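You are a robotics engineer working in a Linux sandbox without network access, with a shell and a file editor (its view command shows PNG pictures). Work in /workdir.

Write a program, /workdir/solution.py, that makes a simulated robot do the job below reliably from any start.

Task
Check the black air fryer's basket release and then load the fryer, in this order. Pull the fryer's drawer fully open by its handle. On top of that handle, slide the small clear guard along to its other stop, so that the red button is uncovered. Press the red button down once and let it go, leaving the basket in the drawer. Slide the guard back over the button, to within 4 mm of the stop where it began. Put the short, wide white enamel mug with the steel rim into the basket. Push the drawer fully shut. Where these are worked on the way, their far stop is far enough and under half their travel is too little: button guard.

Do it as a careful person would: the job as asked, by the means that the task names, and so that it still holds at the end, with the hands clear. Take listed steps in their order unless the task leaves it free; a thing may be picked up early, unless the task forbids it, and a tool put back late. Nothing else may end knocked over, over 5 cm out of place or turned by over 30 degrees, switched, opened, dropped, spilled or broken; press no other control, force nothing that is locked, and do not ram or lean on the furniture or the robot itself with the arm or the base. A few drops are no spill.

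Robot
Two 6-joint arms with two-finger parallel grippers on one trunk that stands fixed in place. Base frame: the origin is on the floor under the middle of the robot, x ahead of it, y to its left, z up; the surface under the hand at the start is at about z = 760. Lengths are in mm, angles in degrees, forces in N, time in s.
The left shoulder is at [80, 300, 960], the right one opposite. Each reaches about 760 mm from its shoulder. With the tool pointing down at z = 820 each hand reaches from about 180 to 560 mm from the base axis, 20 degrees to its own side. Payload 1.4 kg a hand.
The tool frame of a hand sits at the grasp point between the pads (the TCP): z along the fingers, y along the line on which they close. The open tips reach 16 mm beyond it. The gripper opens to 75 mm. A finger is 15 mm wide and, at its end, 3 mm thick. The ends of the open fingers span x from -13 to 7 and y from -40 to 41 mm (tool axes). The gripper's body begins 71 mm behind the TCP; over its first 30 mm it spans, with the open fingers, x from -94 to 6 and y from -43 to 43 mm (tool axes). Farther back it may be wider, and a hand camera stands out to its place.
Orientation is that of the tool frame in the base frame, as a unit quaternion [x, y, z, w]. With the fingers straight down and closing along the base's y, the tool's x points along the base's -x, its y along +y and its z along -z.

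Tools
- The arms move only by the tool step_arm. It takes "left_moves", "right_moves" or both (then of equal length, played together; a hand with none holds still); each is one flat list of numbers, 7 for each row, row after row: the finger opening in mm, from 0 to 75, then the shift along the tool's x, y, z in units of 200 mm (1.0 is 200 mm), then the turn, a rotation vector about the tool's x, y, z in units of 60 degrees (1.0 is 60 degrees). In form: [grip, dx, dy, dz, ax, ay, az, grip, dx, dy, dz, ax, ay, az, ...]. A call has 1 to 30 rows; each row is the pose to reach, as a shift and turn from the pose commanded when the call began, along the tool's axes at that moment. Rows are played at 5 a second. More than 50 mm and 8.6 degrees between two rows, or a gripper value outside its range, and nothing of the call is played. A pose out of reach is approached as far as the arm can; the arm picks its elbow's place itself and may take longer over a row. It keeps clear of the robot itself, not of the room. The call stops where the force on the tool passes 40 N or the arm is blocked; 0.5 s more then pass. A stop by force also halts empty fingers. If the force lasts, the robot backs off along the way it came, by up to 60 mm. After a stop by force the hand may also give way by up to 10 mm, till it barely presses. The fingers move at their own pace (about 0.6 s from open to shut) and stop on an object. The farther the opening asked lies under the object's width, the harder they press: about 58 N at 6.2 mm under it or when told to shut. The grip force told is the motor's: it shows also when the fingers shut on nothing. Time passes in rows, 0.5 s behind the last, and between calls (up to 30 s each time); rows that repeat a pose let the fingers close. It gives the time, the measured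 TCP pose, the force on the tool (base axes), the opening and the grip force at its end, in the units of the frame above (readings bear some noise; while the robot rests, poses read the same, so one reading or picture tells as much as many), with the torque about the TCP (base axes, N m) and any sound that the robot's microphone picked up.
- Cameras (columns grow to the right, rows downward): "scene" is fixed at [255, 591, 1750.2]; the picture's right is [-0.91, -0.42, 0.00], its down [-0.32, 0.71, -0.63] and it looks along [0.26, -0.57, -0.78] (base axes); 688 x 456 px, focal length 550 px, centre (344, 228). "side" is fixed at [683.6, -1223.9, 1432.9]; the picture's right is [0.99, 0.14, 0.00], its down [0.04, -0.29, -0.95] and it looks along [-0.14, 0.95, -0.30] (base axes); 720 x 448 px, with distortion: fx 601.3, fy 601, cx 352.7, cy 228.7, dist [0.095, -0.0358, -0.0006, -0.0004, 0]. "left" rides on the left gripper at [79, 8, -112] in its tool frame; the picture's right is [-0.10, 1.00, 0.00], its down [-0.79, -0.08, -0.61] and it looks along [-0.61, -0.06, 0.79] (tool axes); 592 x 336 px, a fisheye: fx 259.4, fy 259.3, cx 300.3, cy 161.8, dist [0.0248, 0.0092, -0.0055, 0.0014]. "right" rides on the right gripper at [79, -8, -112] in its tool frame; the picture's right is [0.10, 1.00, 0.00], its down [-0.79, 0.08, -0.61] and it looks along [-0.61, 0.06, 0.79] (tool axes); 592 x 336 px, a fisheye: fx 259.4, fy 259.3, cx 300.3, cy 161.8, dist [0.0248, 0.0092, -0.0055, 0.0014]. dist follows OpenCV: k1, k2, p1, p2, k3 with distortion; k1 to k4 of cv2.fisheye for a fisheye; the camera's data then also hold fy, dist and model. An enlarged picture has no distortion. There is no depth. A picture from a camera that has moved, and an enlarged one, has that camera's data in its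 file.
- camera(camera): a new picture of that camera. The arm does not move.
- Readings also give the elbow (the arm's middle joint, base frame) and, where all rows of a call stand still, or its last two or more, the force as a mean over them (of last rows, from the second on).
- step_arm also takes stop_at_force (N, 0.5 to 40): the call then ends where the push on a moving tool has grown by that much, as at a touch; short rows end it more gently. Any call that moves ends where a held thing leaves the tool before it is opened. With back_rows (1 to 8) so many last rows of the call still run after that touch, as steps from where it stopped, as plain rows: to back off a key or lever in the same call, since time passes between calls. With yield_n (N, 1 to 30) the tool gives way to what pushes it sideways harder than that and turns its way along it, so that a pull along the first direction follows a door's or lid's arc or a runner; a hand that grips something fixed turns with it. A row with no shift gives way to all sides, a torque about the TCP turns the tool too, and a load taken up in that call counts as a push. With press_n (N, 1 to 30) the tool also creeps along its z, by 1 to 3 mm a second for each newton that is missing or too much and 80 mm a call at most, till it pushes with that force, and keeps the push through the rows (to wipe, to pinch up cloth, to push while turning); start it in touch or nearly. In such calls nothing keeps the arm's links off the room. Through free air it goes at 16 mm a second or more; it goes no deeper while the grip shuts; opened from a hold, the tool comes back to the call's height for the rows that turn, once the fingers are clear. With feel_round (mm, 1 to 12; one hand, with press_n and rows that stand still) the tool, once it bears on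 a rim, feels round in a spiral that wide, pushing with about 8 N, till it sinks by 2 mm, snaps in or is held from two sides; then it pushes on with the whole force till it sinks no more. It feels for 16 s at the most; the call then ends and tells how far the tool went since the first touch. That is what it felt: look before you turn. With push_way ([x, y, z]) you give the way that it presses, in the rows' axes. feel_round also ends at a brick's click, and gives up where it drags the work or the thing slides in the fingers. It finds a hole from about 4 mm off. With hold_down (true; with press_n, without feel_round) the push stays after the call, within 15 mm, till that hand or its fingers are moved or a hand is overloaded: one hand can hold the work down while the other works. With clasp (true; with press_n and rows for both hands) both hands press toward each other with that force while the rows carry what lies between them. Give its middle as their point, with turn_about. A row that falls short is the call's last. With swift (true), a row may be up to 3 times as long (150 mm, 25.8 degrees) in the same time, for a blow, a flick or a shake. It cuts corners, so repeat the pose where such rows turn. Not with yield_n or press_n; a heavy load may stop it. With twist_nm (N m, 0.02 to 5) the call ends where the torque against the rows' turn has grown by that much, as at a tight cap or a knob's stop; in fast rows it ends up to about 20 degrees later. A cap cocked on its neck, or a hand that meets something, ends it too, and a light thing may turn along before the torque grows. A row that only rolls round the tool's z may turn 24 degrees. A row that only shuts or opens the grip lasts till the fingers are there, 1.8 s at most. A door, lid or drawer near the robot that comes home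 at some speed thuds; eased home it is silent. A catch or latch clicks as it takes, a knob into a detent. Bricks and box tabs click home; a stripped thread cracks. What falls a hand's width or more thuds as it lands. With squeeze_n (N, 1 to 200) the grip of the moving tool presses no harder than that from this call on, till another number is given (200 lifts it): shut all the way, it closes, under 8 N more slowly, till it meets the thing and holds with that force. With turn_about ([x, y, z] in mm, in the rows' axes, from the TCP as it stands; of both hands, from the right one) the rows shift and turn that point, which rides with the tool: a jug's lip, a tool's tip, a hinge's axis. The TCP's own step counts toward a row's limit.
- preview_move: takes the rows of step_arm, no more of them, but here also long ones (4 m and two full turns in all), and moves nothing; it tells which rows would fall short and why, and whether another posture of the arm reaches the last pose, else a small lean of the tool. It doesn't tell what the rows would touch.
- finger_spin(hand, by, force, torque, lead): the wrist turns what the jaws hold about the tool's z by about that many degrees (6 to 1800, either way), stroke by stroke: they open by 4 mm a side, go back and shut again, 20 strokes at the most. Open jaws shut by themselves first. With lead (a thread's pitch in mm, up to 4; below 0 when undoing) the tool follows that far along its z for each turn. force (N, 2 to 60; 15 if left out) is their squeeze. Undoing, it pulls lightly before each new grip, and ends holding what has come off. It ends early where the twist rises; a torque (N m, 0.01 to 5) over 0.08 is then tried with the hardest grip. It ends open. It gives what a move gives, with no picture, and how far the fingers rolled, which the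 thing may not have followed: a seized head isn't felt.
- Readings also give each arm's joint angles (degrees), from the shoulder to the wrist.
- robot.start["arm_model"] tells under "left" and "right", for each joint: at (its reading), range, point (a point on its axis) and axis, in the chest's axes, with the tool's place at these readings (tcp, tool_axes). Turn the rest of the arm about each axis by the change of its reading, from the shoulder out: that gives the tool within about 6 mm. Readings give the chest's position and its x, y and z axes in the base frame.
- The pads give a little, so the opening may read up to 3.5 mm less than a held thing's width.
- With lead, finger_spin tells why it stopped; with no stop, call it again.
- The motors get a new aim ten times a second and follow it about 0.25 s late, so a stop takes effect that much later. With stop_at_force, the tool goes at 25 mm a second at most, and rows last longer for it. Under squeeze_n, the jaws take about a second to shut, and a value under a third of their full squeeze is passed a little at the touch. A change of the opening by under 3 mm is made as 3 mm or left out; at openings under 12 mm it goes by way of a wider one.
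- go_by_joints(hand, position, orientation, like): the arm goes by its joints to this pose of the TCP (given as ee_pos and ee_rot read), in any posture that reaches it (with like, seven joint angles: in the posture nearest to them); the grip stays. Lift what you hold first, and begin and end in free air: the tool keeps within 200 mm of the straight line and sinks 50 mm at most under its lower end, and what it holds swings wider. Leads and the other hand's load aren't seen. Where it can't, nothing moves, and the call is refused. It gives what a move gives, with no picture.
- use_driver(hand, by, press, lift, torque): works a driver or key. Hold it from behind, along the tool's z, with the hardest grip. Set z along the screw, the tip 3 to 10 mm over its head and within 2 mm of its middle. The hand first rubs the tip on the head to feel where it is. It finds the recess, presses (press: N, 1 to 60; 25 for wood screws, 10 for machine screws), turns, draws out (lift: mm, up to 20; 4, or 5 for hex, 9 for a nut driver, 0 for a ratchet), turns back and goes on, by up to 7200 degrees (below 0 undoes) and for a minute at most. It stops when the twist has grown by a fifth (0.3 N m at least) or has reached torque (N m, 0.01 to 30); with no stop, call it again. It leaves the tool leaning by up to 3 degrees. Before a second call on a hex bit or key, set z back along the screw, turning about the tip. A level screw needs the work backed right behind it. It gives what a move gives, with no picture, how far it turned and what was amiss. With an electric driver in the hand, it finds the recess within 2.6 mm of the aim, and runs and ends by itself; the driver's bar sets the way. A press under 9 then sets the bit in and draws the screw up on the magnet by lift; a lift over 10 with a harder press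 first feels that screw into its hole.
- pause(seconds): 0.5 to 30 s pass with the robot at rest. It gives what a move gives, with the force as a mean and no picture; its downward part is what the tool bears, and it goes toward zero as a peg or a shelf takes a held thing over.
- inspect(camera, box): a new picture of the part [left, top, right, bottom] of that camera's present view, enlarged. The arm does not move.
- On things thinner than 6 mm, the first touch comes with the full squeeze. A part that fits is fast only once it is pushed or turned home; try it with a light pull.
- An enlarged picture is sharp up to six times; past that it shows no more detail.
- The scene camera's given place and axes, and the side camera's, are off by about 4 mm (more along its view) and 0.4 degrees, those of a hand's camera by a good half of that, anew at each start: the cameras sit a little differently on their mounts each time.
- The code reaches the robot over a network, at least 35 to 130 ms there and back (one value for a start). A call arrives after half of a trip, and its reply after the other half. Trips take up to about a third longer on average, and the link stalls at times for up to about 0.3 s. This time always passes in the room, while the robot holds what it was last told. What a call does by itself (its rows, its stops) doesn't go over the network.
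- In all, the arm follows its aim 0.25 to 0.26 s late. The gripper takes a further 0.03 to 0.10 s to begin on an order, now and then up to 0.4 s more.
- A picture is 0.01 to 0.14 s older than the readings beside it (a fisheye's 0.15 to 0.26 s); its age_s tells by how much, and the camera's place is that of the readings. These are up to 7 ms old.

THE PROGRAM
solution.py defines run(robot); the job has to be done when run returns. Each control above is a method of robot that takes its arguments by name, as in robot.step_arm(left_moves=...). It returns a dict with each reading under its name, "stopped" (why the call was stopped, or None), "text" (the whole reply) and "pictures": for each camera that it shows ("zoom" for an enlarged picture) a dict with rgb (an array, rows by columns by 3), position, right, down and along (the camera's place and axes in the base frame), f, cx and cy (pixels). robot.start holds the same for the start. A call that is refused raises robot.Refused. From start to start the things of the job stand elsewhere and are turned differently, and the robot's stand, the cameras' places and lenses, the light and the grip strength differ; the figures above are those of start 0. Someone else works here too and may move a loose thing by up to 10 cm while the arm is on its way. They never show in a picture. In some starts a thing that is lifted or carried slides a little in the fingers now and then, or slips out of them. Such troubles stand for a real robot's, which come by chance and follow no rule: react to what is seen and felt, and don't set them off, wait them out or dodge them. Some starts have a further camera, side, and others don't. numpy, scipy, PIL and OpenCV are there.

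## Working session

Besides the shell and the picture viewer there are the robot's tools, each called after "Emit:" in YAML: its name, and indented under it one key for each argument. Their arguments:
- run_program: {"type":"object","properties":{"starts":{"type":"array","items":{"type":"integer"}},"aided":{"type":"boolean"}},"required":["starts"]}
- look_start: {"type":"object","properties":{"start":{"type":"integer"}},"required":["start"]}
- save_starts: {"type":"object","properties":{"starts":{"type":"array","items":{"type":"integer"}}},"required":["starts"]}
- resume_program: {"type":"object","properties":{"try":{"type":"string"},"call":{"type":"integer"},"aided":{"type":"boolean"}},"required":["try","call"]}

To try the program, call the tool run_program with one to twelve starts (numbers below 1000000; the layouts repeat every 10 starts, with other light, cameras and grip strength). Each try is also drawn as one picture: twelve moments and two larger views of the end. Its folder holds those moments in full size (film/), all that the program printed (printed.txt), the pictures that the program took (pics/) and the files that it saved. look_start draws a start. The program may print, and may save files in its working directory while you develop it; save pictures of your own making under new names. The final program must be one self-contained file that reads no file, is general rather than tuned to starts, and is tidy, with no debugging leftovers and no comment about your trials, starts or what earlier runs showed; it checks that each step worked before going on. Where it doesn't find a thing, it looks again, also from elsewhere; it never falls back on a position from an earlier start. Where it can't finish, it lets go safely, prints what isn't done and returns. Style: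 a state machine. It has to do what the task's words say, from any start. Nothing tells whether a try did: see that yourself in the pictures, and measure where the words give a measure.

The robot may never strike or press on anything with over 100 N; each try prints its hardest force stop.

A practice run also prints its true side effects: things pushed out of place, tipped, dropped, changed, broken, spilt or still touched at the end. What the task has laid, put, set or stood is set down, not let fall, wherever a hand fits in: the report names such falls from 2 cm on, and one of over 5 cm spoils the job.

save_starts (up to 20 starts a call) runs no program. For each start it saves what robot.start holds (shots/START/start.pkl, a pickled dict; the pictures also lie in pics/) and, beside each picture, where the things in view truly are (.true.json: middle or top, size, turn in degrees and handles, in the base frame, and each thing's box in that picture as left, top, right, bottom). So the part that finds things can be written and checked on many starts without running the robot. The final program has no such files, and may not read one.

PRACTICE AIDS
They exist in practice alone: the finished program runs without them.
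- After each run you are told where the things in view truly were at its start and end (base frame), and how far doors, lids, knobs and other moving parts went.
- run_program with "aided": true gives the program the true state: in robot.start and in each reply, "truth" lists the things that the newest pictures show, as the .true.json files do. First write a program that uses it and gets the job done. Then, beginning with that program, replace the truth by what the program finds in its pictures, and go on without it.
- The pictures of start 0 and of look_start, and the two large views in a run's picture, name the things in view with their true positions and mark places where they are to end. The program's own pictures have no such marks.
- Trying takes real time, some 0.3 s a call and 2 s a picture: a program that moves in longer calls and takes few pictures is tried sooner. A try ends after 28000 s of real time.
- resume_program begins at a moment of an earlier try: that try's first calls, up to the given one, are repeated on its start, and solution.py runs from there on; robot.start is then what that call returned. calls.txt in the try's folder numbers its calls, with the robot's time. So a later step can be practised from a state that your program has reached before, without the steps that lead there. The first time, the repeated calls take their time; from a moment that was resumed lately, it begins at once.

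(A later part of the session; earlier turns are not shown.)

```bash
cd /workdir && cat build.sh && wc -l src/*
```

```text
#!/bin/bash
cd /workdir; if [ "$1" = final ]; then cat src/[a-y]_*.py | grep -v '^ *note(' > solution.py; else cat src/[a-z]_*.py > solution.py; fi; python3 -m py_compile solution.py
  191 src/a_base.py
  201 src/b_handle.py
   40 src/c_find.py
  137 src/d_mug.py
  251 src/e_arm.py
  179 src/f_plan.py
  469 src/g_job.py
   40 src/z_dev.py
 1508 total
```

```bash
cd /workdir && cat src/g_job.py
```

```text
# ---------------------------------------------------------------- the job

STEPS = ["pull the drawer fully open", "slide the guard open", "press the red button",
         "slide the guard back", "put the mug into the basket", "push the drawer shut"]
NOTHING, DRAWER_OPEN, GUARD_OPEN, PRESSED, GUARD_BACK, LOADED, FINISHED = range(7)


class Job:
    """A state machine: each state does one thing, checks it and returns the next state."""

    def __init__(self, robot):
        self.left, self.right = Arm(robot, "left"), Arm(robot, "right")
        self.fixed_cameras = [FixedCamera(robot, name) for name in ("scene", "side") if name in robot.start["pictures"]]
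        self.progress = NOTHING
        self.visits = Counter()
        self.fryer = None  # the button's pose while the drawer is shut
        self.drawn = 0.0  # how far the drawer is out
        self.shut_guard_look = None
        self.mug = None  # the rim's pose where the mug last stood, x towards its handle
        self.votes = None  # the scores for the way that handle points
        self.held = None  # the mug's pose in the hand that holds it

    @property
    def inward(self):
        return self.fryer.R[:, 0]

    @property
    def handle(self):
        return self.fryer.moved(-self.drawn * self.inward)

    @property
    def basket(self):
        return self.handle.nudged([BASKET_U, 0, BASKET_RIM_W, 0, 0, 0])

    # ------------------------------------------------------------ looking

    def viewpoints(self, lean):
        """Cameras that look at the table from ever more places."""
        yield from self.fixed_cameras
        for arm, bearings in ((self.right, (20, 60, -20)), (self.left, (-50, -10))):
            arm.fingers(75)
            for bearing in bearings:
                arm.come_over(Pose(arm.linkage.base + 220 * circle(bearing) + SAFE_Z * UP, tool_axes(bearing, lean)))
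                yield arm
            self.park(arm)

    def sight_button(self, arm):
        """Anchor an arm roughly on the red button."""
        seen = onto_button(arm.close_up(self.handle.p, 120), self.handle, 90)
        if seen is None:
            raise Trouble("the red button is not in sight")
        note('button', arm.hand, self.handle.local(seen.p))
        arm.anchor(seen, self.handle)

    def sight_top(self, edges=None):
        """Anchor the right arm on the handle's top. Returns the picture and the handle's pose in it."""
        if edges is None:
            edges = np.vstack([handle_edges(), button_edges()] + [catch_edges()] * int(self.drawn > 100))
        pic = self.right.close_up(self.handle.world([0, 0, -5]), 42)
        seen, share = fit_edges(pic, edges, search_edges(pic, edges, self.handle, 4)[0])
        note('sight', self.handle.local(seen.p), turn_of(self.handle.R.T @ seen.R), share)
        if share < 0.5:
            raise Trouble("the handle's top is not plainly seen")
        self.right.anchor(seen, self.handle)
        return pic, seen

    def sight_grip(self):
        """Anchor the left arm on the outline of the handle's grip."""
        pic = self.left.close_up(self.handle.world([-35, 16, -58]), 75)
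        seen, _ = search_edges(pic, grip_edges(), self.handle, 22)
        seen, share = search_edges(pic, grip_edges(), seen, 7)
        note('grip', self.handle.local(seen.p), turn_of(self.handle.R.T @ seen.R), share)
        if share < 0.45:
            raise Trouble("the handle's grip is not plainly seen")
        self.left.anchor(seen, self.handle)

    def look_at_guard(self):
        """Bring the right hand over the guard and tell how it looks."""
        right = self.right
        right.fingers(50)
        view = self.handle @ tip_at(-12, 24)
        if np.linalg.norm(right.pose.p - view.p) > 30:
            right.come_over(self.handle @ tip_at(-25, 40))
            self.sight_button(right)
            self.sight_top()
        right.go(view, 2)
        look = guard_sight(*self.sight_top())
        note('guard', look)
        return look

    def guard_is_open(self, look):
        return look.edge < 0.6 * self.shut_guard_look.edge and look.haze > self.shut_guard_look.haze + 0.15

    def guard_is_shut(self, look):
        return look.edge > 0.6 * self.shut_guard_look.edge and abs(look.slid - self.shut_guard_look.slid) < 2.0

    def sight_mug(self, arm, within):
        """Anchor an arm on the standing mug, which must be within so many mm of where it was seen."""
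        score, place = find_rims(arm.close_up(self.mug.p, 50 + within), self.mug.p, within)[0]
        pic = arm.close_up(place - 10 * UP, 90)
        rim, share = fit_rim(pic, Pose(place, np.eye(3)))
        note('rim', arm.hand, score, rim.p - self.mug.p, turn_of(rim.R), share)
        if share < 0.5 or abs(rim.p[2] - RIM_Z) > 22:
            raise Trouble("the mug is no longer where it was seen")
        self.votes = self.votes / 2 + handle_scores(pic, rim)
        note('votes', YAWS[self.votes.argmax()], self.votes.max(), YAWS[handle_scores(pic, rim).argmax()], handle_scores(pic, rim).max())
        standing = Pose([*rim.p[:2], RIM_Z], np.eye(3))
        arm.anchor(rim, standing)
        self.mug = Pose(arm.as_found(standing).p, turn([0, 0, YAWS[self.votes.argmax()]]))

    def sight_held(self, arm):
        """Check that the mug hangs in the hand, and take note of how."""
        mug = arm.pose @ self.held
        rim, share = fit_rim(arm.close_up(mug.p, 70), mug, arm.pose.R[:, 1])
        note('held', mug.local(rim.p), turn_of(mug.R.T @ rim.R), share, arm.width, arm.pose.local(rim.p))
        if arm.width < 1.0:
            raise Trouble("the mug has slipped out of the fingers")
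        if share > 0.3:
            self.held = arm.pose.inverse() @ rim

    def sight_basket(self):
        """Anchor the left arm, which holds the mug, on the basket's rim; its height is known from the mug."""
        left, basket = self.left, self.basket
        pic, balls = left.close_up(basket.p, 135), placed(left.pose, laden_balls(self.held))
        seen = search_level(pic, in_view(pic, basket_edges(), basket, balls), basket, 36)
        seen, share = fit_edges(pic, in_view(pic, basket_edges(), seen, balls), seen, sway=1.0)
        note('basket', basket.local(seen.p), turn_of(basket.R.T @ seen.R), share)
        if share < 0.35:
            raise Trouble("the basket's rim is not plainly seen")
        height = left.shift[2]
        left.anchor(seen, basket)
        left.shift[2] = height

    # ------------------------------------------------------------ motions

    def park(self, arm):
        bearing = 10 if arm is self.left else -45
        arm.unanchor()
        arm.come_over(Pose(arm.linkage.base + 280 * circle(bearing) + SAFE_Z * UP, tool_axes(bearing, 12)))

    def withdraw(self, arm):
        """Let go, back off along the fingers and park."""
        arm.follow([arm.reading], 5)
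        arm.fingers(max(arm.grip, min(75.0, arm.width + 25)))
        back = arm.pose.moved(10 * UP - 55 * arm.pose.R[:, 2])
        if arm.pose.p[2] < SAFE_Z - 20 and arm.reaches(back):
            arm.move(back, step=15)
        self.park(arm)

    def grasp_handle(self):
        right = self.right
        right.fingers(75)
        views = (self.handle @ tip_at(u, 25) for u in range(-60, -260, -10))
        right.come_over(next((view for view in views if right.reaches(view.moved(15 * self.inward))), self.handle))
        self.sight_button(right)
        self.sight_top()
        self.fryer = right.as_found(self.fryer)
        grasp = self.handle @ HANDLE_GRASP
        right.move(grasp.moved(-60 * self.inward + 70 * UP), grasp.moved(-45 * self.inward + 10 * UP))
        right.go(grasp, 2.5)
        right.fingers(0, squeeze=50)
        note('grasp', right.width)
        if not 31 < right.width < 39:
            raise Trouble("the fingers missed the handle")

    def release_handle(self):
        right = self.right
        right.bear(self.inward)
        right.fingers(62)
        right.move(right.pose.moved(-40 * self.inward + 10 * UP), right.pose.moved(-55 * self.inward + 80 * UP))

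    def slide_guard(self, start, end, force):
        """Pinch the guard's sides and slide it from one stop to the other."""
        right, height = self.right, -1.0
        right.go(self.handle @ tip_at(-2 - start, 7), 1.5, step=8)
        self.sight_top()
        for _ in range(4):
            right.settle((self.handle @ tip_at(-2 - start, height)).p, 0.9)
            right.fingers(0, squeeze=3 * force)
            note('pinch', right.width, self.handle.local(right.pose.world(FINGERTIP)))
            if 25 < right.width < 34.5:
                way = self.inward * np.sign(start - end)
                right.push(0.7 * GUARD_TRAVEL * way, 3)
                stalled = right.drag(way, 0.3 * GUARD_TRAVEL + 9, 2.5, force)
                note('slid', stalled, right.lead(way), right.width, self.handle.local(right.pose.world(FINGERTIP)))
                right.bear(way, 1)
                break
            height += 2.0 if right.width > 30 else -2.5
            right.fingers(50)
        right.fingers(50)
        right.push(22 * UP)

    def approach_mug(self, arm, grasp):
        arm.fingers(RIM_OPENING)
        arm.come_over(backed_off(grasp))
        self.sight_mug(arm, 45)

    def pick(self, arm, grasp):
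        """Pinch the mug's rim and lift it a little."""
        self.held = grasp.inverse() @ self.mug
        arm.move(backed_off(grasp))
        arm.go(grasp.moved(-45 * grasp.R[:, 2]), 2.5)
        facing = self.mug.R
        self.sight_mug(arm, 15)
        self.mug = Pose(self.mug.p, facing)
        arm.go(self.mug @ self.held.inverse(), 1.5, step=15)
        arm.fingers(0, squeeze=200)
        note('mug grip', arm.width)
        if not 1.0 < arm.width < 9:
            raise Trouble("the fingers missed the mug's rim")
        arm.go(arm.pose.moved(14 * UP), 3, step=6)
        self.sight_held(arm)

    def set_down(self, arm, floor):
        """Lower the held mug until its foot meets a floor, and let go."""
        for _ in range(12):
            mug = arm.pose @ self.held
            foot = (mug.world(mug_balls()[:, :3])[:, 2] - mug_balls()[:, 3]).min()
            note('foot', foot - floor, arm.lead(-UP), arm.force)
            if foot < floor + 0.5 or arm.lead(-UP) > 14:
                break
            arm.push(-np.clip(0.6 * (foot - floor), 2, 8) * UP, 4)
        arm.fingers(24)

    # ------------------------------------------------------------ states

    def survey(self):
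        for arm in (self.left, self.right):
            if self.visits["survey"] == 1:
                arm.calibrate()
            note('lens', arm.hand, arm.lens_error)
            self.park(arm)
        self.fryer = next(filter(None, (find_fryer(eye.picture()) for eye in self.viewpoints(lean=35))), None)
        if self.fryer is None:
            raise Trouble("the fryer was not found")
        note('fryer', self.fryer.p, heading(self.inward))
        return self.find_mug

    def find_mug(self):
        """Find the mug and the way its handle points, and see whether it has to be moved first."""
        self.park(self.left)
        self.park(self.right)
        table = (self.left.linkage.base + self.right.linkage.base) / 2 + [350, -130, 0]
        found, self.votes = None, np.zeros(len(YAWS))
        for eye in self.viewpoints(lean=12):
            guesses = [(1.0, found)] if found is not None else find_rims(eye.picture(), table, 400)
            for score, guess in guesses:
                if score < 0.25:
                    break
                pic = eye.close_up(guess - 25 * UP, 125)
                note('guess', score, guess, find_rims(pic, guess, 45)[0])
                score, place = find_rims(pic, guess, 45)[0]
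                if score > 0.45:
                    found = place if found is None else found
                    self.votes += handle_scores(pic, Pose(place, np.eye(3)))
                    note('votes', YAWS[self.votes.argmax()], self.votes.max(), is_decided(self.votes))
                    break
            if is_decided(self.votes) or (eye is self.left and found is not None):
                break
        if found is None:
            raise Trouble("the mug was not found")
        self.park(self.left)
        self.mug = Pose(found, turn([0, 0, YAWS[self.votes.argmax()]]))
        if self.progress == NOTHING and in_the_way(self.fryer, self.mug):
            return self.move_mug
        if loading_grasp(self.left, self.fryer, self.mug) is None:
            return self.move_mug
        return self.open_drawer if self.progress == NOTHING else self.take_mug

    def move_mug(self):
        """Set the mug down clear of the drawer, where the left hand can take it."""
        right = self.right
        for eye in self.viewpoints(lean=12):
            plan = plan_move(right, self.left, self.fryer, self.drawn, self.mug, clutter(eye.picture(), self.mug))
            if plan:
                break
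        else:
            raise Trouble("there is no way to bring the mug to a better place")
        self.park(self.left)
        (grasp, goal), before = plan, self.mug.p
        note('move', self.mug.p, grasp.p, goal.p, heading(grasp.R[:, 2]))
        self.approach_mug(right, grasp)
        self.pick(right, grasp.moved(self.mug.p - before))
        right.go(goal.moved(14 * UP), 4, step=15)
        self.sight_held(right)
        self.set_down(right, TABLE)
        right.move(backed_off(right.pose), step=15)
        return self.find_mug

    def open_drawer(self):
        right, way = self.right, -self.inward
        self.grasp_handle()
        start = right.pose.p - self.drawn * way
        try:
            stuck = right.drag(way, 15, 3, 18)
            note('crack', stuck, right.lead(way), right.force)
            if not stuck:
                right.drag(way, DRAWER_TRAVEL - 45 - (right.pose.p - start) @ way, 30, 20)
                stuck = right.drag(way, 60, 3, 6)
            note('pulled', stuck, (right.pose.p - start) @ self.fryer.R, right.lead(way), right.force)
        finally:
            self.drawn = min(DRAWER_TRAVEL, (right.pose.p - start) @ way)
        self.release_handle()
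        if not stuck or self.drawn < DRAWER_TRAVEL - 5:
            raise Trouble("the drawer did not come to its stop")
        self.drawn, self.progress = DRAWER_TRAVEL, DRAWER_OPEN
        return self.open_guard

    def open_guard(self):
        look = self.look_at_guard()
        self.shut_guard_look = self.shut_guard_look or look
        if self.guard_is_open(look):
            self.progress = GUARD_OPEN
            return self.hold_handle
        self.slide_guard(0, GUARD_TRAVEL, 3 + 2 * self.visits["open_guard"])
        return self.open_guard

    def hold_handle(self):
        """A press would tip the fryer and the guard would shove the drawer in, so the left hand holds the handle."""
        left, aside = self.left, self.handle.R[:, 1]
        if self.right.pose.p[2] < SAFE_Z - 20:
            self.right.move(self.handle @ tip_at(-12, 50), self.handle @ tip_at(-12, 60, -130))
        left.fingers(56)
        left.come_over(self.handle @ SIDE_VIEW)
        self.sight_button(left)
        left.move(self.handle @ GRIP_VIEW)
        self.sight_grip()
        prop = self.handle @ HANDLE_PROP
        left.go(prop.moved(45 * aside), 3)
        left.go(prop, 3, step=10)
        left.bear(aside)
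        left.fingers(0, squeeze=50)
        note('prop', left.width, self.handle.local(left.pose.p), left.force, self.handle.R.T @ (left.command.p - left.reading.p))
        if not 11 < left.width < 23:
            raise Trouble("the left hand missed the handle")
        left.bear(UP, 5)
        left.bear(-self.inward, 4)
        return self.press_button if self.progress == GUARD_OPEN else self.shut_guard

    def press_button(self):
        right = self.right
        if not self.guard_is_open(self.look_at_guard()):
            self.progress = DRAWER_OPEN
            raise Trouble("the guard covers the button")
        right.fingers(0, squeeze=30)
        right.go(self.handle @ tip_at(0, 10), 1.2, step=8)
        self.sight_top(np.vstack([handle_edges(), button_edges()]))
        right.settle((self.handle @ tip_at(0, 6)).p, 1.0)
        depth, right.clicked = 0.0, False
        try:
            while depth < BUTTON_TRAVEL - 0.4 and right.lead(-UP) < 22:
                right.push(-3 * UP, 3)
                depth = button_depth(*self.sight_top(handle_edges()))
                note('press', depth, self.handle.local(right.pose.world(FINGERTIP)), right.lead(-UP), right.force)
        finally:
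            if right.clicked or depth > 0.7 * BUTTON_TRAVEL:
                self.progress = PRESSED
        right.move(self.handle @ tip_at(-2, 24), step=12)
        if self.progress < PRESSED:
            raise Trouble("the button did not go down")
        return self.shut_guard

    def shut_guard(self):
        if self.guard_is_shut(self.look_at_guard()):
            self.progress = GUARD_BACK
            return self.free_handle
        self.slide_guard(GUARD_TRAVEL, 0, 3 + 2 * self.visits["shut_guard"])
        return self.shut_guard

    def free_handle(self):
        left = self.left
        self.park(self.right)
        left.bear(UP)
        left.bear(self.inward)
        left.fingers(56)
        left.move(left.pose.moved(65 * self.handle.R[:, 1] + 10 * UP), self.handle @ SIDE_VIEW.moved([0, 20, 0]))
        return self.find_mug

    def take_mug(self):
        left = self.left
        self.park(self.right)
        self.approach_mug(left, loading_grasp(left, self.fryer, self.mug))
        grasp = loading_grasp(left, self.fryer, self.mug)
        if grasp is None:
            self.park(left)
            return self.move_mug
        note('take', self.mug.p, grasp.p, heading(grasp.R[:, 2]))
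        if fryer_gap(self.fryer, self.drawn, line(left.pose, backed_off(grasp)), hand_balls(RIM_OPENING)) < 20:
            left.move(left.aloft(left.pose), left.aloft(backed_off(grasp)))
        self.pick(left, grasp)
        return self.load_mug

    def load_mug(self):
        left = self.left
        left.move(*upward(left, left.pose, self.held, LIFTS), step=20)
        self.sight_held(left)
        gap, way = plan_loading(left, self.fryer, self.held)
        note('way', gap, way[0].p, heading(way[0].R[:, 2]), self.handle.local((way[0] @ self.held).p), heading((way[0] @ self.held).R[:, 0]) - heading(self.inward))
        left.travel(way[-1].moved(10 * UP - 45 * unit(way[-1].R[:, 2] * [1, 1, 0])))
        self.sight_held(left)
        self.sight_basket()
        gap, way = plan_loading(left, self.fryer, self.held)
        note('way', gap, way[0].p, heading(way[0].R[:, 2]), self.handle.local((way[0] @ self.held).p))
        for pose in way[:0:-1]:
            left.go(pose, 2.5, step=10)
        left.go(way[0].moved(12 * UP), 2.5, step=6)
        self.set_down(left, self.handle.p[2] + BASKET_FLOOR_W)
        left.move(*way[1:], step=15)
        left.move(way[-1].moved(10 * UP - 70 * unit(way[-1].R[:, 2] * [1, 1, 0])))
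        return self.check_basket

    def check_basket(self):
        left = self.left
        area = pale_area(left.picture(), self.basket.p, 85)
        note('pale', area, pale_area(self.fixed_cameras[0].picture(), self.basket.p, 85))
        self.park(left)
        note('pale', area, pale_area(self.fixed_cameras[0].picture(), self.basket.p, 85))
        if area < 1000:
            return self.find_mug
        self.progress = LOADED
        return self.shut_drawer

    def shut_drawer(self):
        right, way = self.right, self.inward
        self.grasp_handle()
        shut, right.clicked = right.pose.p + self.drawn * way, False
        try:
            right.drag(way, self.drawn - 50, 30, 20)
            limit = 12 + 4 * self.visits["shut_drawer"]
            while not right.clicked and right.lead(way) < limit and (right.pose.p - shut) @ way < 6:
                right.push(3 * way, 3)
            right.bear(way, max(9, right.lead(way)))
            note('pushed', right.clicked, (right.pose.p - shut) @ self.fryer.R, right.lead(way), right.force)
        finally:
            self.drawn = max(0.0, (shut - right.pose.p) @ way)
        self.release_handle()
        if not right.clicked and self.drawn > 1.5:
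            raise Trouble("the drawer did not go home")
        self.progress = FINISHED
        self.park(right)
        return None

    def recover(self):
        """Get the hands clear and take the job up again at the first step that is not done."""
        self.withdraw(self.right)
        self.withdraw(self.left)
        if self.fryer is None:
            return self.survey
        return [self.find_mug, self.open_guard, self.hold_handle, self.hold_handle,
                self.find_mug, self.shut_drawer, None][self.progress]


def run(robot):
    job = Job(robot)
    state = job.survey
    while state:
        job.visits[state.__name__] += 1
        if job.visits[state.__name__] > (8 if state == job.find_mug else 4):
            break
        note('==', state.__name__)
        try:
            state = state()
        except (Trouble, robot.Refused) as trouble:
            print(f"{state.__name__}: {trouble}")
            note('TROUBLE', trouble)
            state = job.recover
    if job.progress < FINISHED:
        print("Not done: " + "; ".join(STEPS[job.progress:]))
```

```bash
cd /workdir && cat src/a_base.py src/e_arm.py
```

```text
"""Check an air fryer's basket release, then load the fryer with the enamel mug.

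The right hand works the drawer, the guard and the button. The left hand holds
the handle up while the button is pressed, and sets the mug into the basket.
Lengths are in mm and angles in degrees. The fryer's own axes have their origin
on top of the red button: u into the fryer, v to its left, w up.
"""
from collections import Counter, namedtuple
from itertools import islice, product

import cv2
import numpy as np
from scipy.interpolate import PchipInterpolator
from scipy.ndimage import gaussian_filter1d, map_coordinates
from scipy.optimize import least_squares
from scipy.spatial.transform import Rotation

UP = np.array([0.0, 0.0, 1.0])
TABLE = 760.0
SAFE_Z = TABLE + 275.0

# The fryer.
BUTTON_Z = TABLE + 195.0
BODY_U = 160.0
BASKET_U = 159.0
BASKET_RADIUS = 100.5
BASKET_RIM_W = -18.0
BASKET_FLOOR_W = -147.0
DRAWER_TRAVEL = 235.0
GUARD_TRAVEL = 22.0
BUTTON_TRAVEL = 5.0

# The mug.
MUG_RADIUS = 40.0
MUG_HEIGHT = 76.5
RIM_Z = TABLE + MUG_HEIGHT
GRASP_DEPTH = 12.0


class Trouble(Exception):
    """A step did not work out."""


# ---------------------------------------------------------------- geometry

def unit(v):
    v = np.asarray(v, float)
    return v / np.linalg.norm(v)


def turn(rotvec):
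    return Rotation.from_rotvec(np.asarray(rotvec, float), degrees=True).as_matrix()


def turn_of(matrix):
    return Rotation.from_matrix(matrix).as_rotvec(degrees=True)


def heading(v):
    return float(np.degrees(np.arctan2(v[1], v[0])))


def wrap(angle):
    return (angle + 180.0) % 360.0 - 180.0


def circle(angles):
    a = np.radians(angles)
    return np.stack([np.cos(a), np.sin(a), np.zeros_like(a)], -1)


def tool_axes(yaw, lean, roll=0.0):
    """Fingers pointing down, then leaning forward by lean along the heading yaw."""
    return turn([0, 0, yaw]) @ turn([0, -lean, 0]) @ np.diag([-1.0, 1.0, -1.0]) @ turn([0, 0, roll])


class Pose:
    """An origin p and axes R (as columns) in the base frame."""

    def __init__(self, p, R):
        self.p, self.R = np.array(p, float), np.array(R, float)

    def world(self, local):
        return np.asarray(local, float) @ self.R.T + self.p

    def local(self, world):
        return (np.asarray(world, float) - self.p) @ self.R

    def moved(self, shift):
        return Pose(self.p + shift, self.R)

    def nudged(self, x):
        """Shifted by x[:3] and turned by x[3:], both in its own axes."""
        return Pose(self.world(x[:3]), self.R @ turn(x[3:]))

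    def inverse(self):
        return Pose(-self.p @ self.R, self.R.T)

    def __matmul__(self, other):
        return Pose(self.world(other.p), self.R @ other.R)


# ---------------------------------------------------------------- pictures

def project(pic, points):
    """Pixel coordinates of base-frame points; pixel centres lie at halves."""
    d = np.asarray(points, float) - pic["position"]
    x, y, z = d @ pic["right"], d @ pic["down"], d @ pic["along"]
    if pic.get("model") == "fisheye":
        r = np.hypot(x, y) + 1e-9
        t = np.arctan2(r, z)
        gain = t * np.polyval(np.r_[pic["dist"][::-1], 1.0], t * t) / r
        a, b = x * gain, y * gain
    else:
        z = np.maximum(z, 1e-3)
        a, b = x / z, y / z
        if pic.get("model") == "radial":
            k1, k2, _, _, k3 = pic["dist"]
            gain = np.polyval([k3, k2, k1, 1.0], np.minimum(a * a + b * b, 1.0))
            a, b = a * gain, b * gain
    return np.stack([pic["cx"] + pic["f"] * a, pic["cy"] + pic.get("fy", pic["f"]) * b], -1)


def ray(pic, pixel):
    """The direction in which a pixel looks."""
    axes = np.array([pic["right"], pic["down"], pic["along"]])
    start = (np.asarray(pixel, float) - [pic["cx"], pic["cy"]]) / pic["f"]
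    fit = least_squares(lambda s: project(pic, pic["position"] + np.r_[s, 1.0] @ axes) - pixel, start)
    return unit(np.r_[fit.x, 1.0] @ axes)


def at_height(pic, pixel, z):
    way = ray(pic, pixel)
    return pic["position"] + way * (z - pic["position"][2]) / min(way[2], -1e-3)


def inside(pic, pixels, margin=2.0):
    height, width = pic["rgb"].shape[:2]
    x, y = pixels[..., 0], pixels[..., 1]
    return (x > margin) & (x < width - margin) & (y > margin) & (y < height - margin)


def sample(image, pixels):
    return map_coordinates(image, [pixels[..., 1] - 0.5, pixels[..., 0] - 0.5], order=1, mode="nearest")


def scale_at(pic, point):
    """Pixels per mm at a point."""
    d = np.asarray(point, float) - pic["position"]
    return pic["f"] / (np.linalg.norm(d) if pic.get("model") == "fisheye" else max(d @ pic["along"], 1.0))


def box_around(pic, place, radius):
    """The square part of a picture that shows what lies within a radius of a place."""
    height, width = pic["rgb"].shape[:2]
    half = np.clip(radius * scale_at(pic, place), 30, height / 2 - 1)
    middle = np.clip(project(pic, place), half, [width - half, height - half])
    return np.r_[middle - half, middle + half].astype(int).tolist()


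def grey(pic, blur=0.8):
    return cv2.GaussianBlur(pic["rgb"].astype(np.float32).mean(2), (0, 0), blur)


def redness(pic, blur=0.8):
    rgb = cv2.GaussianBlur(pic["rgb"].astype(np.float32), (0, 0), blur)
    return rgb[..., 0] - np.maximum(rgb[..., 1], rgb[..., 2])


def red_spots(pic):
    """Middle and area of each clearly red patch."""
    red = redness(pic)
    mask = (red > 28) & (red > 0.2 * cv2.GaussianBlur(pic["rgb"][..., 0].astype(np.float32), (0, 0), 0.8))
    _, _, stats, middles = cv2.connectedComponentsWithStats(mask.astype(np.uint8))
    return [(middle + 0.5, area) for middle, area in zip(middles[1:], stats[1:, cv2.CC_STAT_AREA])]


def softened(misses, scale):
    """Misses shrunk so that those far beyond a scale hardly count in a least-squares fit."""
    return np.sign(misses) * scale * np.sqrt(np.log1p((misses / scale) ** 2))


def steepest(read, at, normals, reach):
    """The steepest drop in what read gives along each normal, and how far it is to be trusted."""
    steps = np.arange(-reach - 1, reach + 1.01, 0.5)
    values = read(at[:, None] + steps[:, None] * normals[:, None])
    drop = -np.gradient(gaussian_filter1d(values, 1, axis=1), 0.5, axis=1)
    best, rows = drop[:, 1:-1].argmax(1) + 1, np.arange(len(at))
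    before, peak, after = drop[rows, best - 1], drop[rows, best], drop[rows, best + 1]
    fine = np.clip(0.5 * (before - after) / (before - 2 * peak + after - 1e-9), -0.5, 0.5)
    return at + normals * (steps[best] + 0.5 * fine)[:, None], np.clip((peak - 2) / 8, 0, 1)

# ---------------------------------------------------------------- the arms

JOINTS = [0, 1, 3, 4, 5, 6]
FINGERTIP = np.array([5.0, 0.0, 16.0])
SAG = 10.0  # about how far a hand hangs below its reading


def blend(a, b, share):
    return Pose(a.p + share * (b.p - a.p), a.R @ turn(share * turn_of(a.R.T @ b.R)))


def apart(a, b):
    """Distance and angle between two poses."""
    return np.linalg.norm(b.p - a.p), np.linalg.norm(turn_of(a.R.T @ b.R))


class Linkage:
    """The kinematics of one arm."""

    def __init__(self, start, hand):
        model = start["arm_model"][hand]
        chest = Pose(start["chest position"], np.transpose(start["chest axes"]))
        self.home = np.array(model["at"])[JOINTS]
        self.points = chest.world(np.array(model["point"])[JOINTS])
        self.axes = np.array([unit(chest.R @ model["axis"][j]) for j in JOINTS])
        self.tool = Pose(chest.world(model["tcp"]), turn(turn_of(chest.R @ np.transpose(model["tool_axes"]))))
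        self.low, self.high = (np.array(model["range"])[JOINTS] + [4, -4]).T
        self.low[2] = 27.0  # the controller does not stretch the elbow any farther
        self.base = self.points[0] * [1, 1, 0]

    def chain(self, angles):
        """The tool's pose, and a point and the axis of each joint."""
        body, points, axes = Pose(np.zeros(3), np.eye(3)), [], []
        turns = turn(self.axes * (angles - self.home)[:, None])
        for point, axis, spin in zip(self.points, self.axes, turns):
            points.append(body.world(point))
            axes.append(body.R @ axis)
            body = Pose(body.world(point - spin @ point), body.R @ spin)
        return Pose(body.world(self.tool.p), body.R @ self.tool.R), np.array(points), np.array(axes)

    def angles(self, pose):
        """The joint angles for a pose, or None where it is out of reach."""
        angles = self.home.copy()
        angles[0] += heading(pose.p - 200 * pose.R[:, 2] - self.base) * np.sign(self.axes[0, 2])
        for _ in range(20):
            now, points, axes = self.chain(angles)
            miss = np.r_[pose.p - now.p, 3 * turn_of(pose.R @ now.R.T)]
            if np.linalg.norm(miss) < 0.3:
                return angles
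            rates = np.c_[np.radians(np.cross(axes, now.p - points)), 3 * axes].T
            step = np.linalg.solve(rates.T @ rates + 0.02 * np.eye(6), rates.T @ miss)
            angles = np.clip(angles + step / max(1.0, np.abs(step).max() / 25), self.low, self.high)
        return None

    def reaches(self, pose):
        return self.angles(pose) is not None

    def sweep(self, start, goal):
        """Poses from start to goal along which all joints turn evenly."""
        a, b = self.angles(start), self.angles(goal)
        if b is None:
            raise Trouble("a pose is out of reach")
        count = int(np.abs(b - (self.home if a is None else a)).max() / 4) + 2
        shares = (1 - np.cos(np.linspace(0, np.pi, count + 1)[1:])) / 2
        if a is None:
            return [blend(start, goal, share) for share in shares]
        return [self.chain(a + share * (b - a))[0] for share in shares]


class FixedCamera:
    def __init__(self, robot, name):
        self.robot, self.name = robot, name

    def picture(self):
        return self.robot.camera(camera=self.name)["pictures"][self.name]

    def close_up(self, place, radius):
        box = box_around(self.robot.start["pictures"][self.name], place, radius)
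        return self.robot.inspect(camera=self.name, box=box)["pictures"]["zoom"]


class Arm:
    """One arm with its camera.

    The readings come from the motors and are some millimetres and degrees off.
    anchor() takes that error from the sight of a known thing; from then on all
    poses and pictures are corrected by it.
    """

    def __init__(self, robot, hand):
        self.robot, self.hand = robot, hand
        self.linkage = Linkage(robot.start, hand)
        self.clicked = False
        self.take(robot.start)
        self.command, self.grip = self.reading, 75.0
        self.unanchor()
        lens = robot.start["pictures"][hand]
        self.lens = dict(lens, position=self.reading.local(lens["position"]),
                         **{axis: lens[axis] @ self.reading.R for axis in ("right", "down", "along")})
        self.lens_error = np.zeros(3)

    def take(self, reply):
        self.reading = Pose(reply[self.hand + "_ee_pos"], Rotation.from_quat(reply[self.hand + "_ee_rot"]).as_matrix())
        self.force = np.array(reply[self.hand + "_ft_force"], float)
        self.width = float(reply[self.hand + "_width"])
        self.clicked |= "click" in str(reply.get("heard"))

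    @property
    def pose(self):
        return Pose(self.reading.p - self.shift, self.tilt.T @ self.reading.R)

    def as_read(self, pose):
        return Pose(pose.p + self.shift, self.tilt @ pose.R)

    def reaches(self, pose):
        return self.linkage.reaches(self.as_read(pose))

    def anchor(self, seen, known):
        """Correct the readings so that a thing seen at one pose comes to lie at its known one."""
        now = self.pose
        self.shift = self.reading.p - known.world(seen.local(now.p))
        self.tilt = self.reading.R @ (known.R @ seen.R.T @ now.R).T

    def unanchor(self):
        self.shift, self.tilt = SAG * UP, np.eye(3)

    def as_found(self, pose):
        """Trust the readings again on the level. Returns where that puts the pose of the thing anchored on."""
        level, self.shift = self.shift * [1, 1, 0], self.shift * UP
        return pose.moved(level)

    def play(self, commands, **options):
        """Command these poses, a row each. Returns why the arm stopped short, or None."""
        for first in range(0, len(commands), 30):
            part, start = commands[first:first + 30], self.command
            rows = [np.r_[self.grip, start.local(pose.p) / 200, turn_of(start.R.T @ pose.R) / 60] for pose in part]
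            reply = self.robot.step_arm(**{self.hand + "_moves": np.ravel(rows).tolist()}, **options)
            self.take(reply)
            self.command = self.reading if reply["stopped"] else part[-1]
            if reply["stopped"]:
                return reply["stopped"]
        return None

    def follow(self, commands, step=40.0):
        """Go through the commanded poses in straight lines, at most step mm to a row."""
        rows, last = [], self.command
        for pose in commands:
            distance, angle = apart(last, pose)
            count = int(max(distance / step, angle / min(8.0, 1 + step / 3))) + 1
            rows += [blend(last, pose, (i + 1) / count) for i in range(count)]
            last = pose
        stop = self.play(rows)
        if stop:
            raise Trouble(f"the {self.hand} arm was stopped: {stop}")

    def move(self, *poses, step=30.0):
        if not all(self.reaches(pose) for pose in poses):
            raise Trouble(f"the {self.hand} arm cannot reach")
        self.follow([self.as_read(pose) for pose in poses], step)

    def travel(self, pose):
        self.follow(self.linkage.sweep(self.command, self.as_read(pose)))

    def aloft(self, pose):
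        """The pose raised above the open drawer, and drawn in or leaning as far as the arm needs for that."""
        inward = unit((self.linkage.base - pose.p) * [1, 1, 0])
        forward = np.cross(UP, inward)
        for back, lean in sorted(product(range(0, 301, 20), range(0, 41, 5)), key=lambda way: way[0] + 4 * way[1]):
            raised = Pose(pose.p + max(0.0, SAFE_Z - pose.p[2]) * UP + back * inward, turn(lean * forward) @ pose.R)
            if self.reaches(raised):
                return raised
        raise Trouble(f"the {self.hand} arm cannot reach")

    def come_over(self, pose):
        """Go to a pose by way of the free air above the things."""
        if np.linalg.norm((pose.p - self.pose.p)[:2]) > 80:
            if self.pose.p[2] < SAFE_Z - 20:
                self.move(self.aloft(self.pose))
            self.travel(self.aloft(pose))
        self.move(pose)

    def push(self, shift, step=10.0):
        """Shift the command, whatever the hand is lagging."""
        self.follow([self.command.moved(shift)], step)

    def settle(self, place, within=1.5, tries=10):
        """Work the TCP onto a place against the joints' friction."""
        gain = 0.7
        for _ in range(tries):
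            miss = place - self.pose.p
            if np.linalg.norm(miss) < within or np.linalg.norm(self.command.p - self.reading.p + miss) > 28:
                break
            before = self.reading.p
            self.push(gain * miss)
            stuck = (self.reading.p - before) @ unit(miss) < 0.25 * np.linalg.norm(miss)
            gain = min(1.3, 1.4 * gain) if stuck else 0.6

    def go(self, pose, within=1.5, step=20.0):
        self.move(pose, step=step)
        self.settle(pose.p, within)

    def lead(self, way):
        """How far the command is ahead of the hand along a way."""
        return (self.command.p - self.reading.p) @ way

    def bear(self, way, lead=0.0):
        """Set that lead; the soft joints turn it into a push of some 1.3 N per mm."""
        self.push(way * (lead - self.lead(way)), 5)

    def drag(self, way, distance, stride, extra):
        """Draw what the hand holds along a way, up to a distance or until it stalls.

        It has stalled when the lead has grown by extra mm. Returns whether it did.
        """
        start, least = self.pose.p, np.inf
        while (self.pose.p - start) @ way < distance:
            before = self.pose.p
            self.push(stride * way, min(stride, 12))
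            if (self.pose.p - before) @ way > 0.6 * stride:
                least = min(least + 0.5, self.lead(way))
            if self.lead(way) > min(least, 7) + extra:
                return True
        return False

    def fingers(self, opening, squeeze=None):
        self.grip = float(opening)
        self.play([self.command] * (7 if squeeze else 4), **({"squeeze_n": squeeze} if squeeze else {}))

    def corrected(self, pic):
        now, back = self.pose, self.tilt.T
        return dict(pic, position=now.world(self.reading.local(pic["position"]) + self.lens_error),
                    **{axis: back @ pic[axis] for axis in ("right", "down", "along")})

    def picture(self):
        return self.corrected(self.robot.camera(camera=self.hand)["pictures"][self.hand])

    def close_up(self, place, radius):
        """An enlarged picture of what lies within a radius of a place."""
        box = box_around(self.lens, self.pose.local(place), radius)
        return self.corrected(self.robot.inspect(camera=self.hand, box=box)["pictures"]["zoom"])

    def calibrate(self):
        """Take the camera's true seat on the hand from where the open fingertips show."""
        tips = self.pose.world([[5.6, s * (self.width / 2 + 2.1), 16] for s in (-1, 1)])
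        pic = self.close_up(self.pose.world(FINGERTIP), 55)
        seen = [find_fingertip(pic, tip) for tip in tips]
        if all(tip is not None for tip in seen):
            error = least_squares(lambda x: (project(pic, tips - x) - seen).ravel(), np.zeros(3)).x
            if np.linalg.norm(error) < 15:
                self.lens_error += error @ self.pose.R
```

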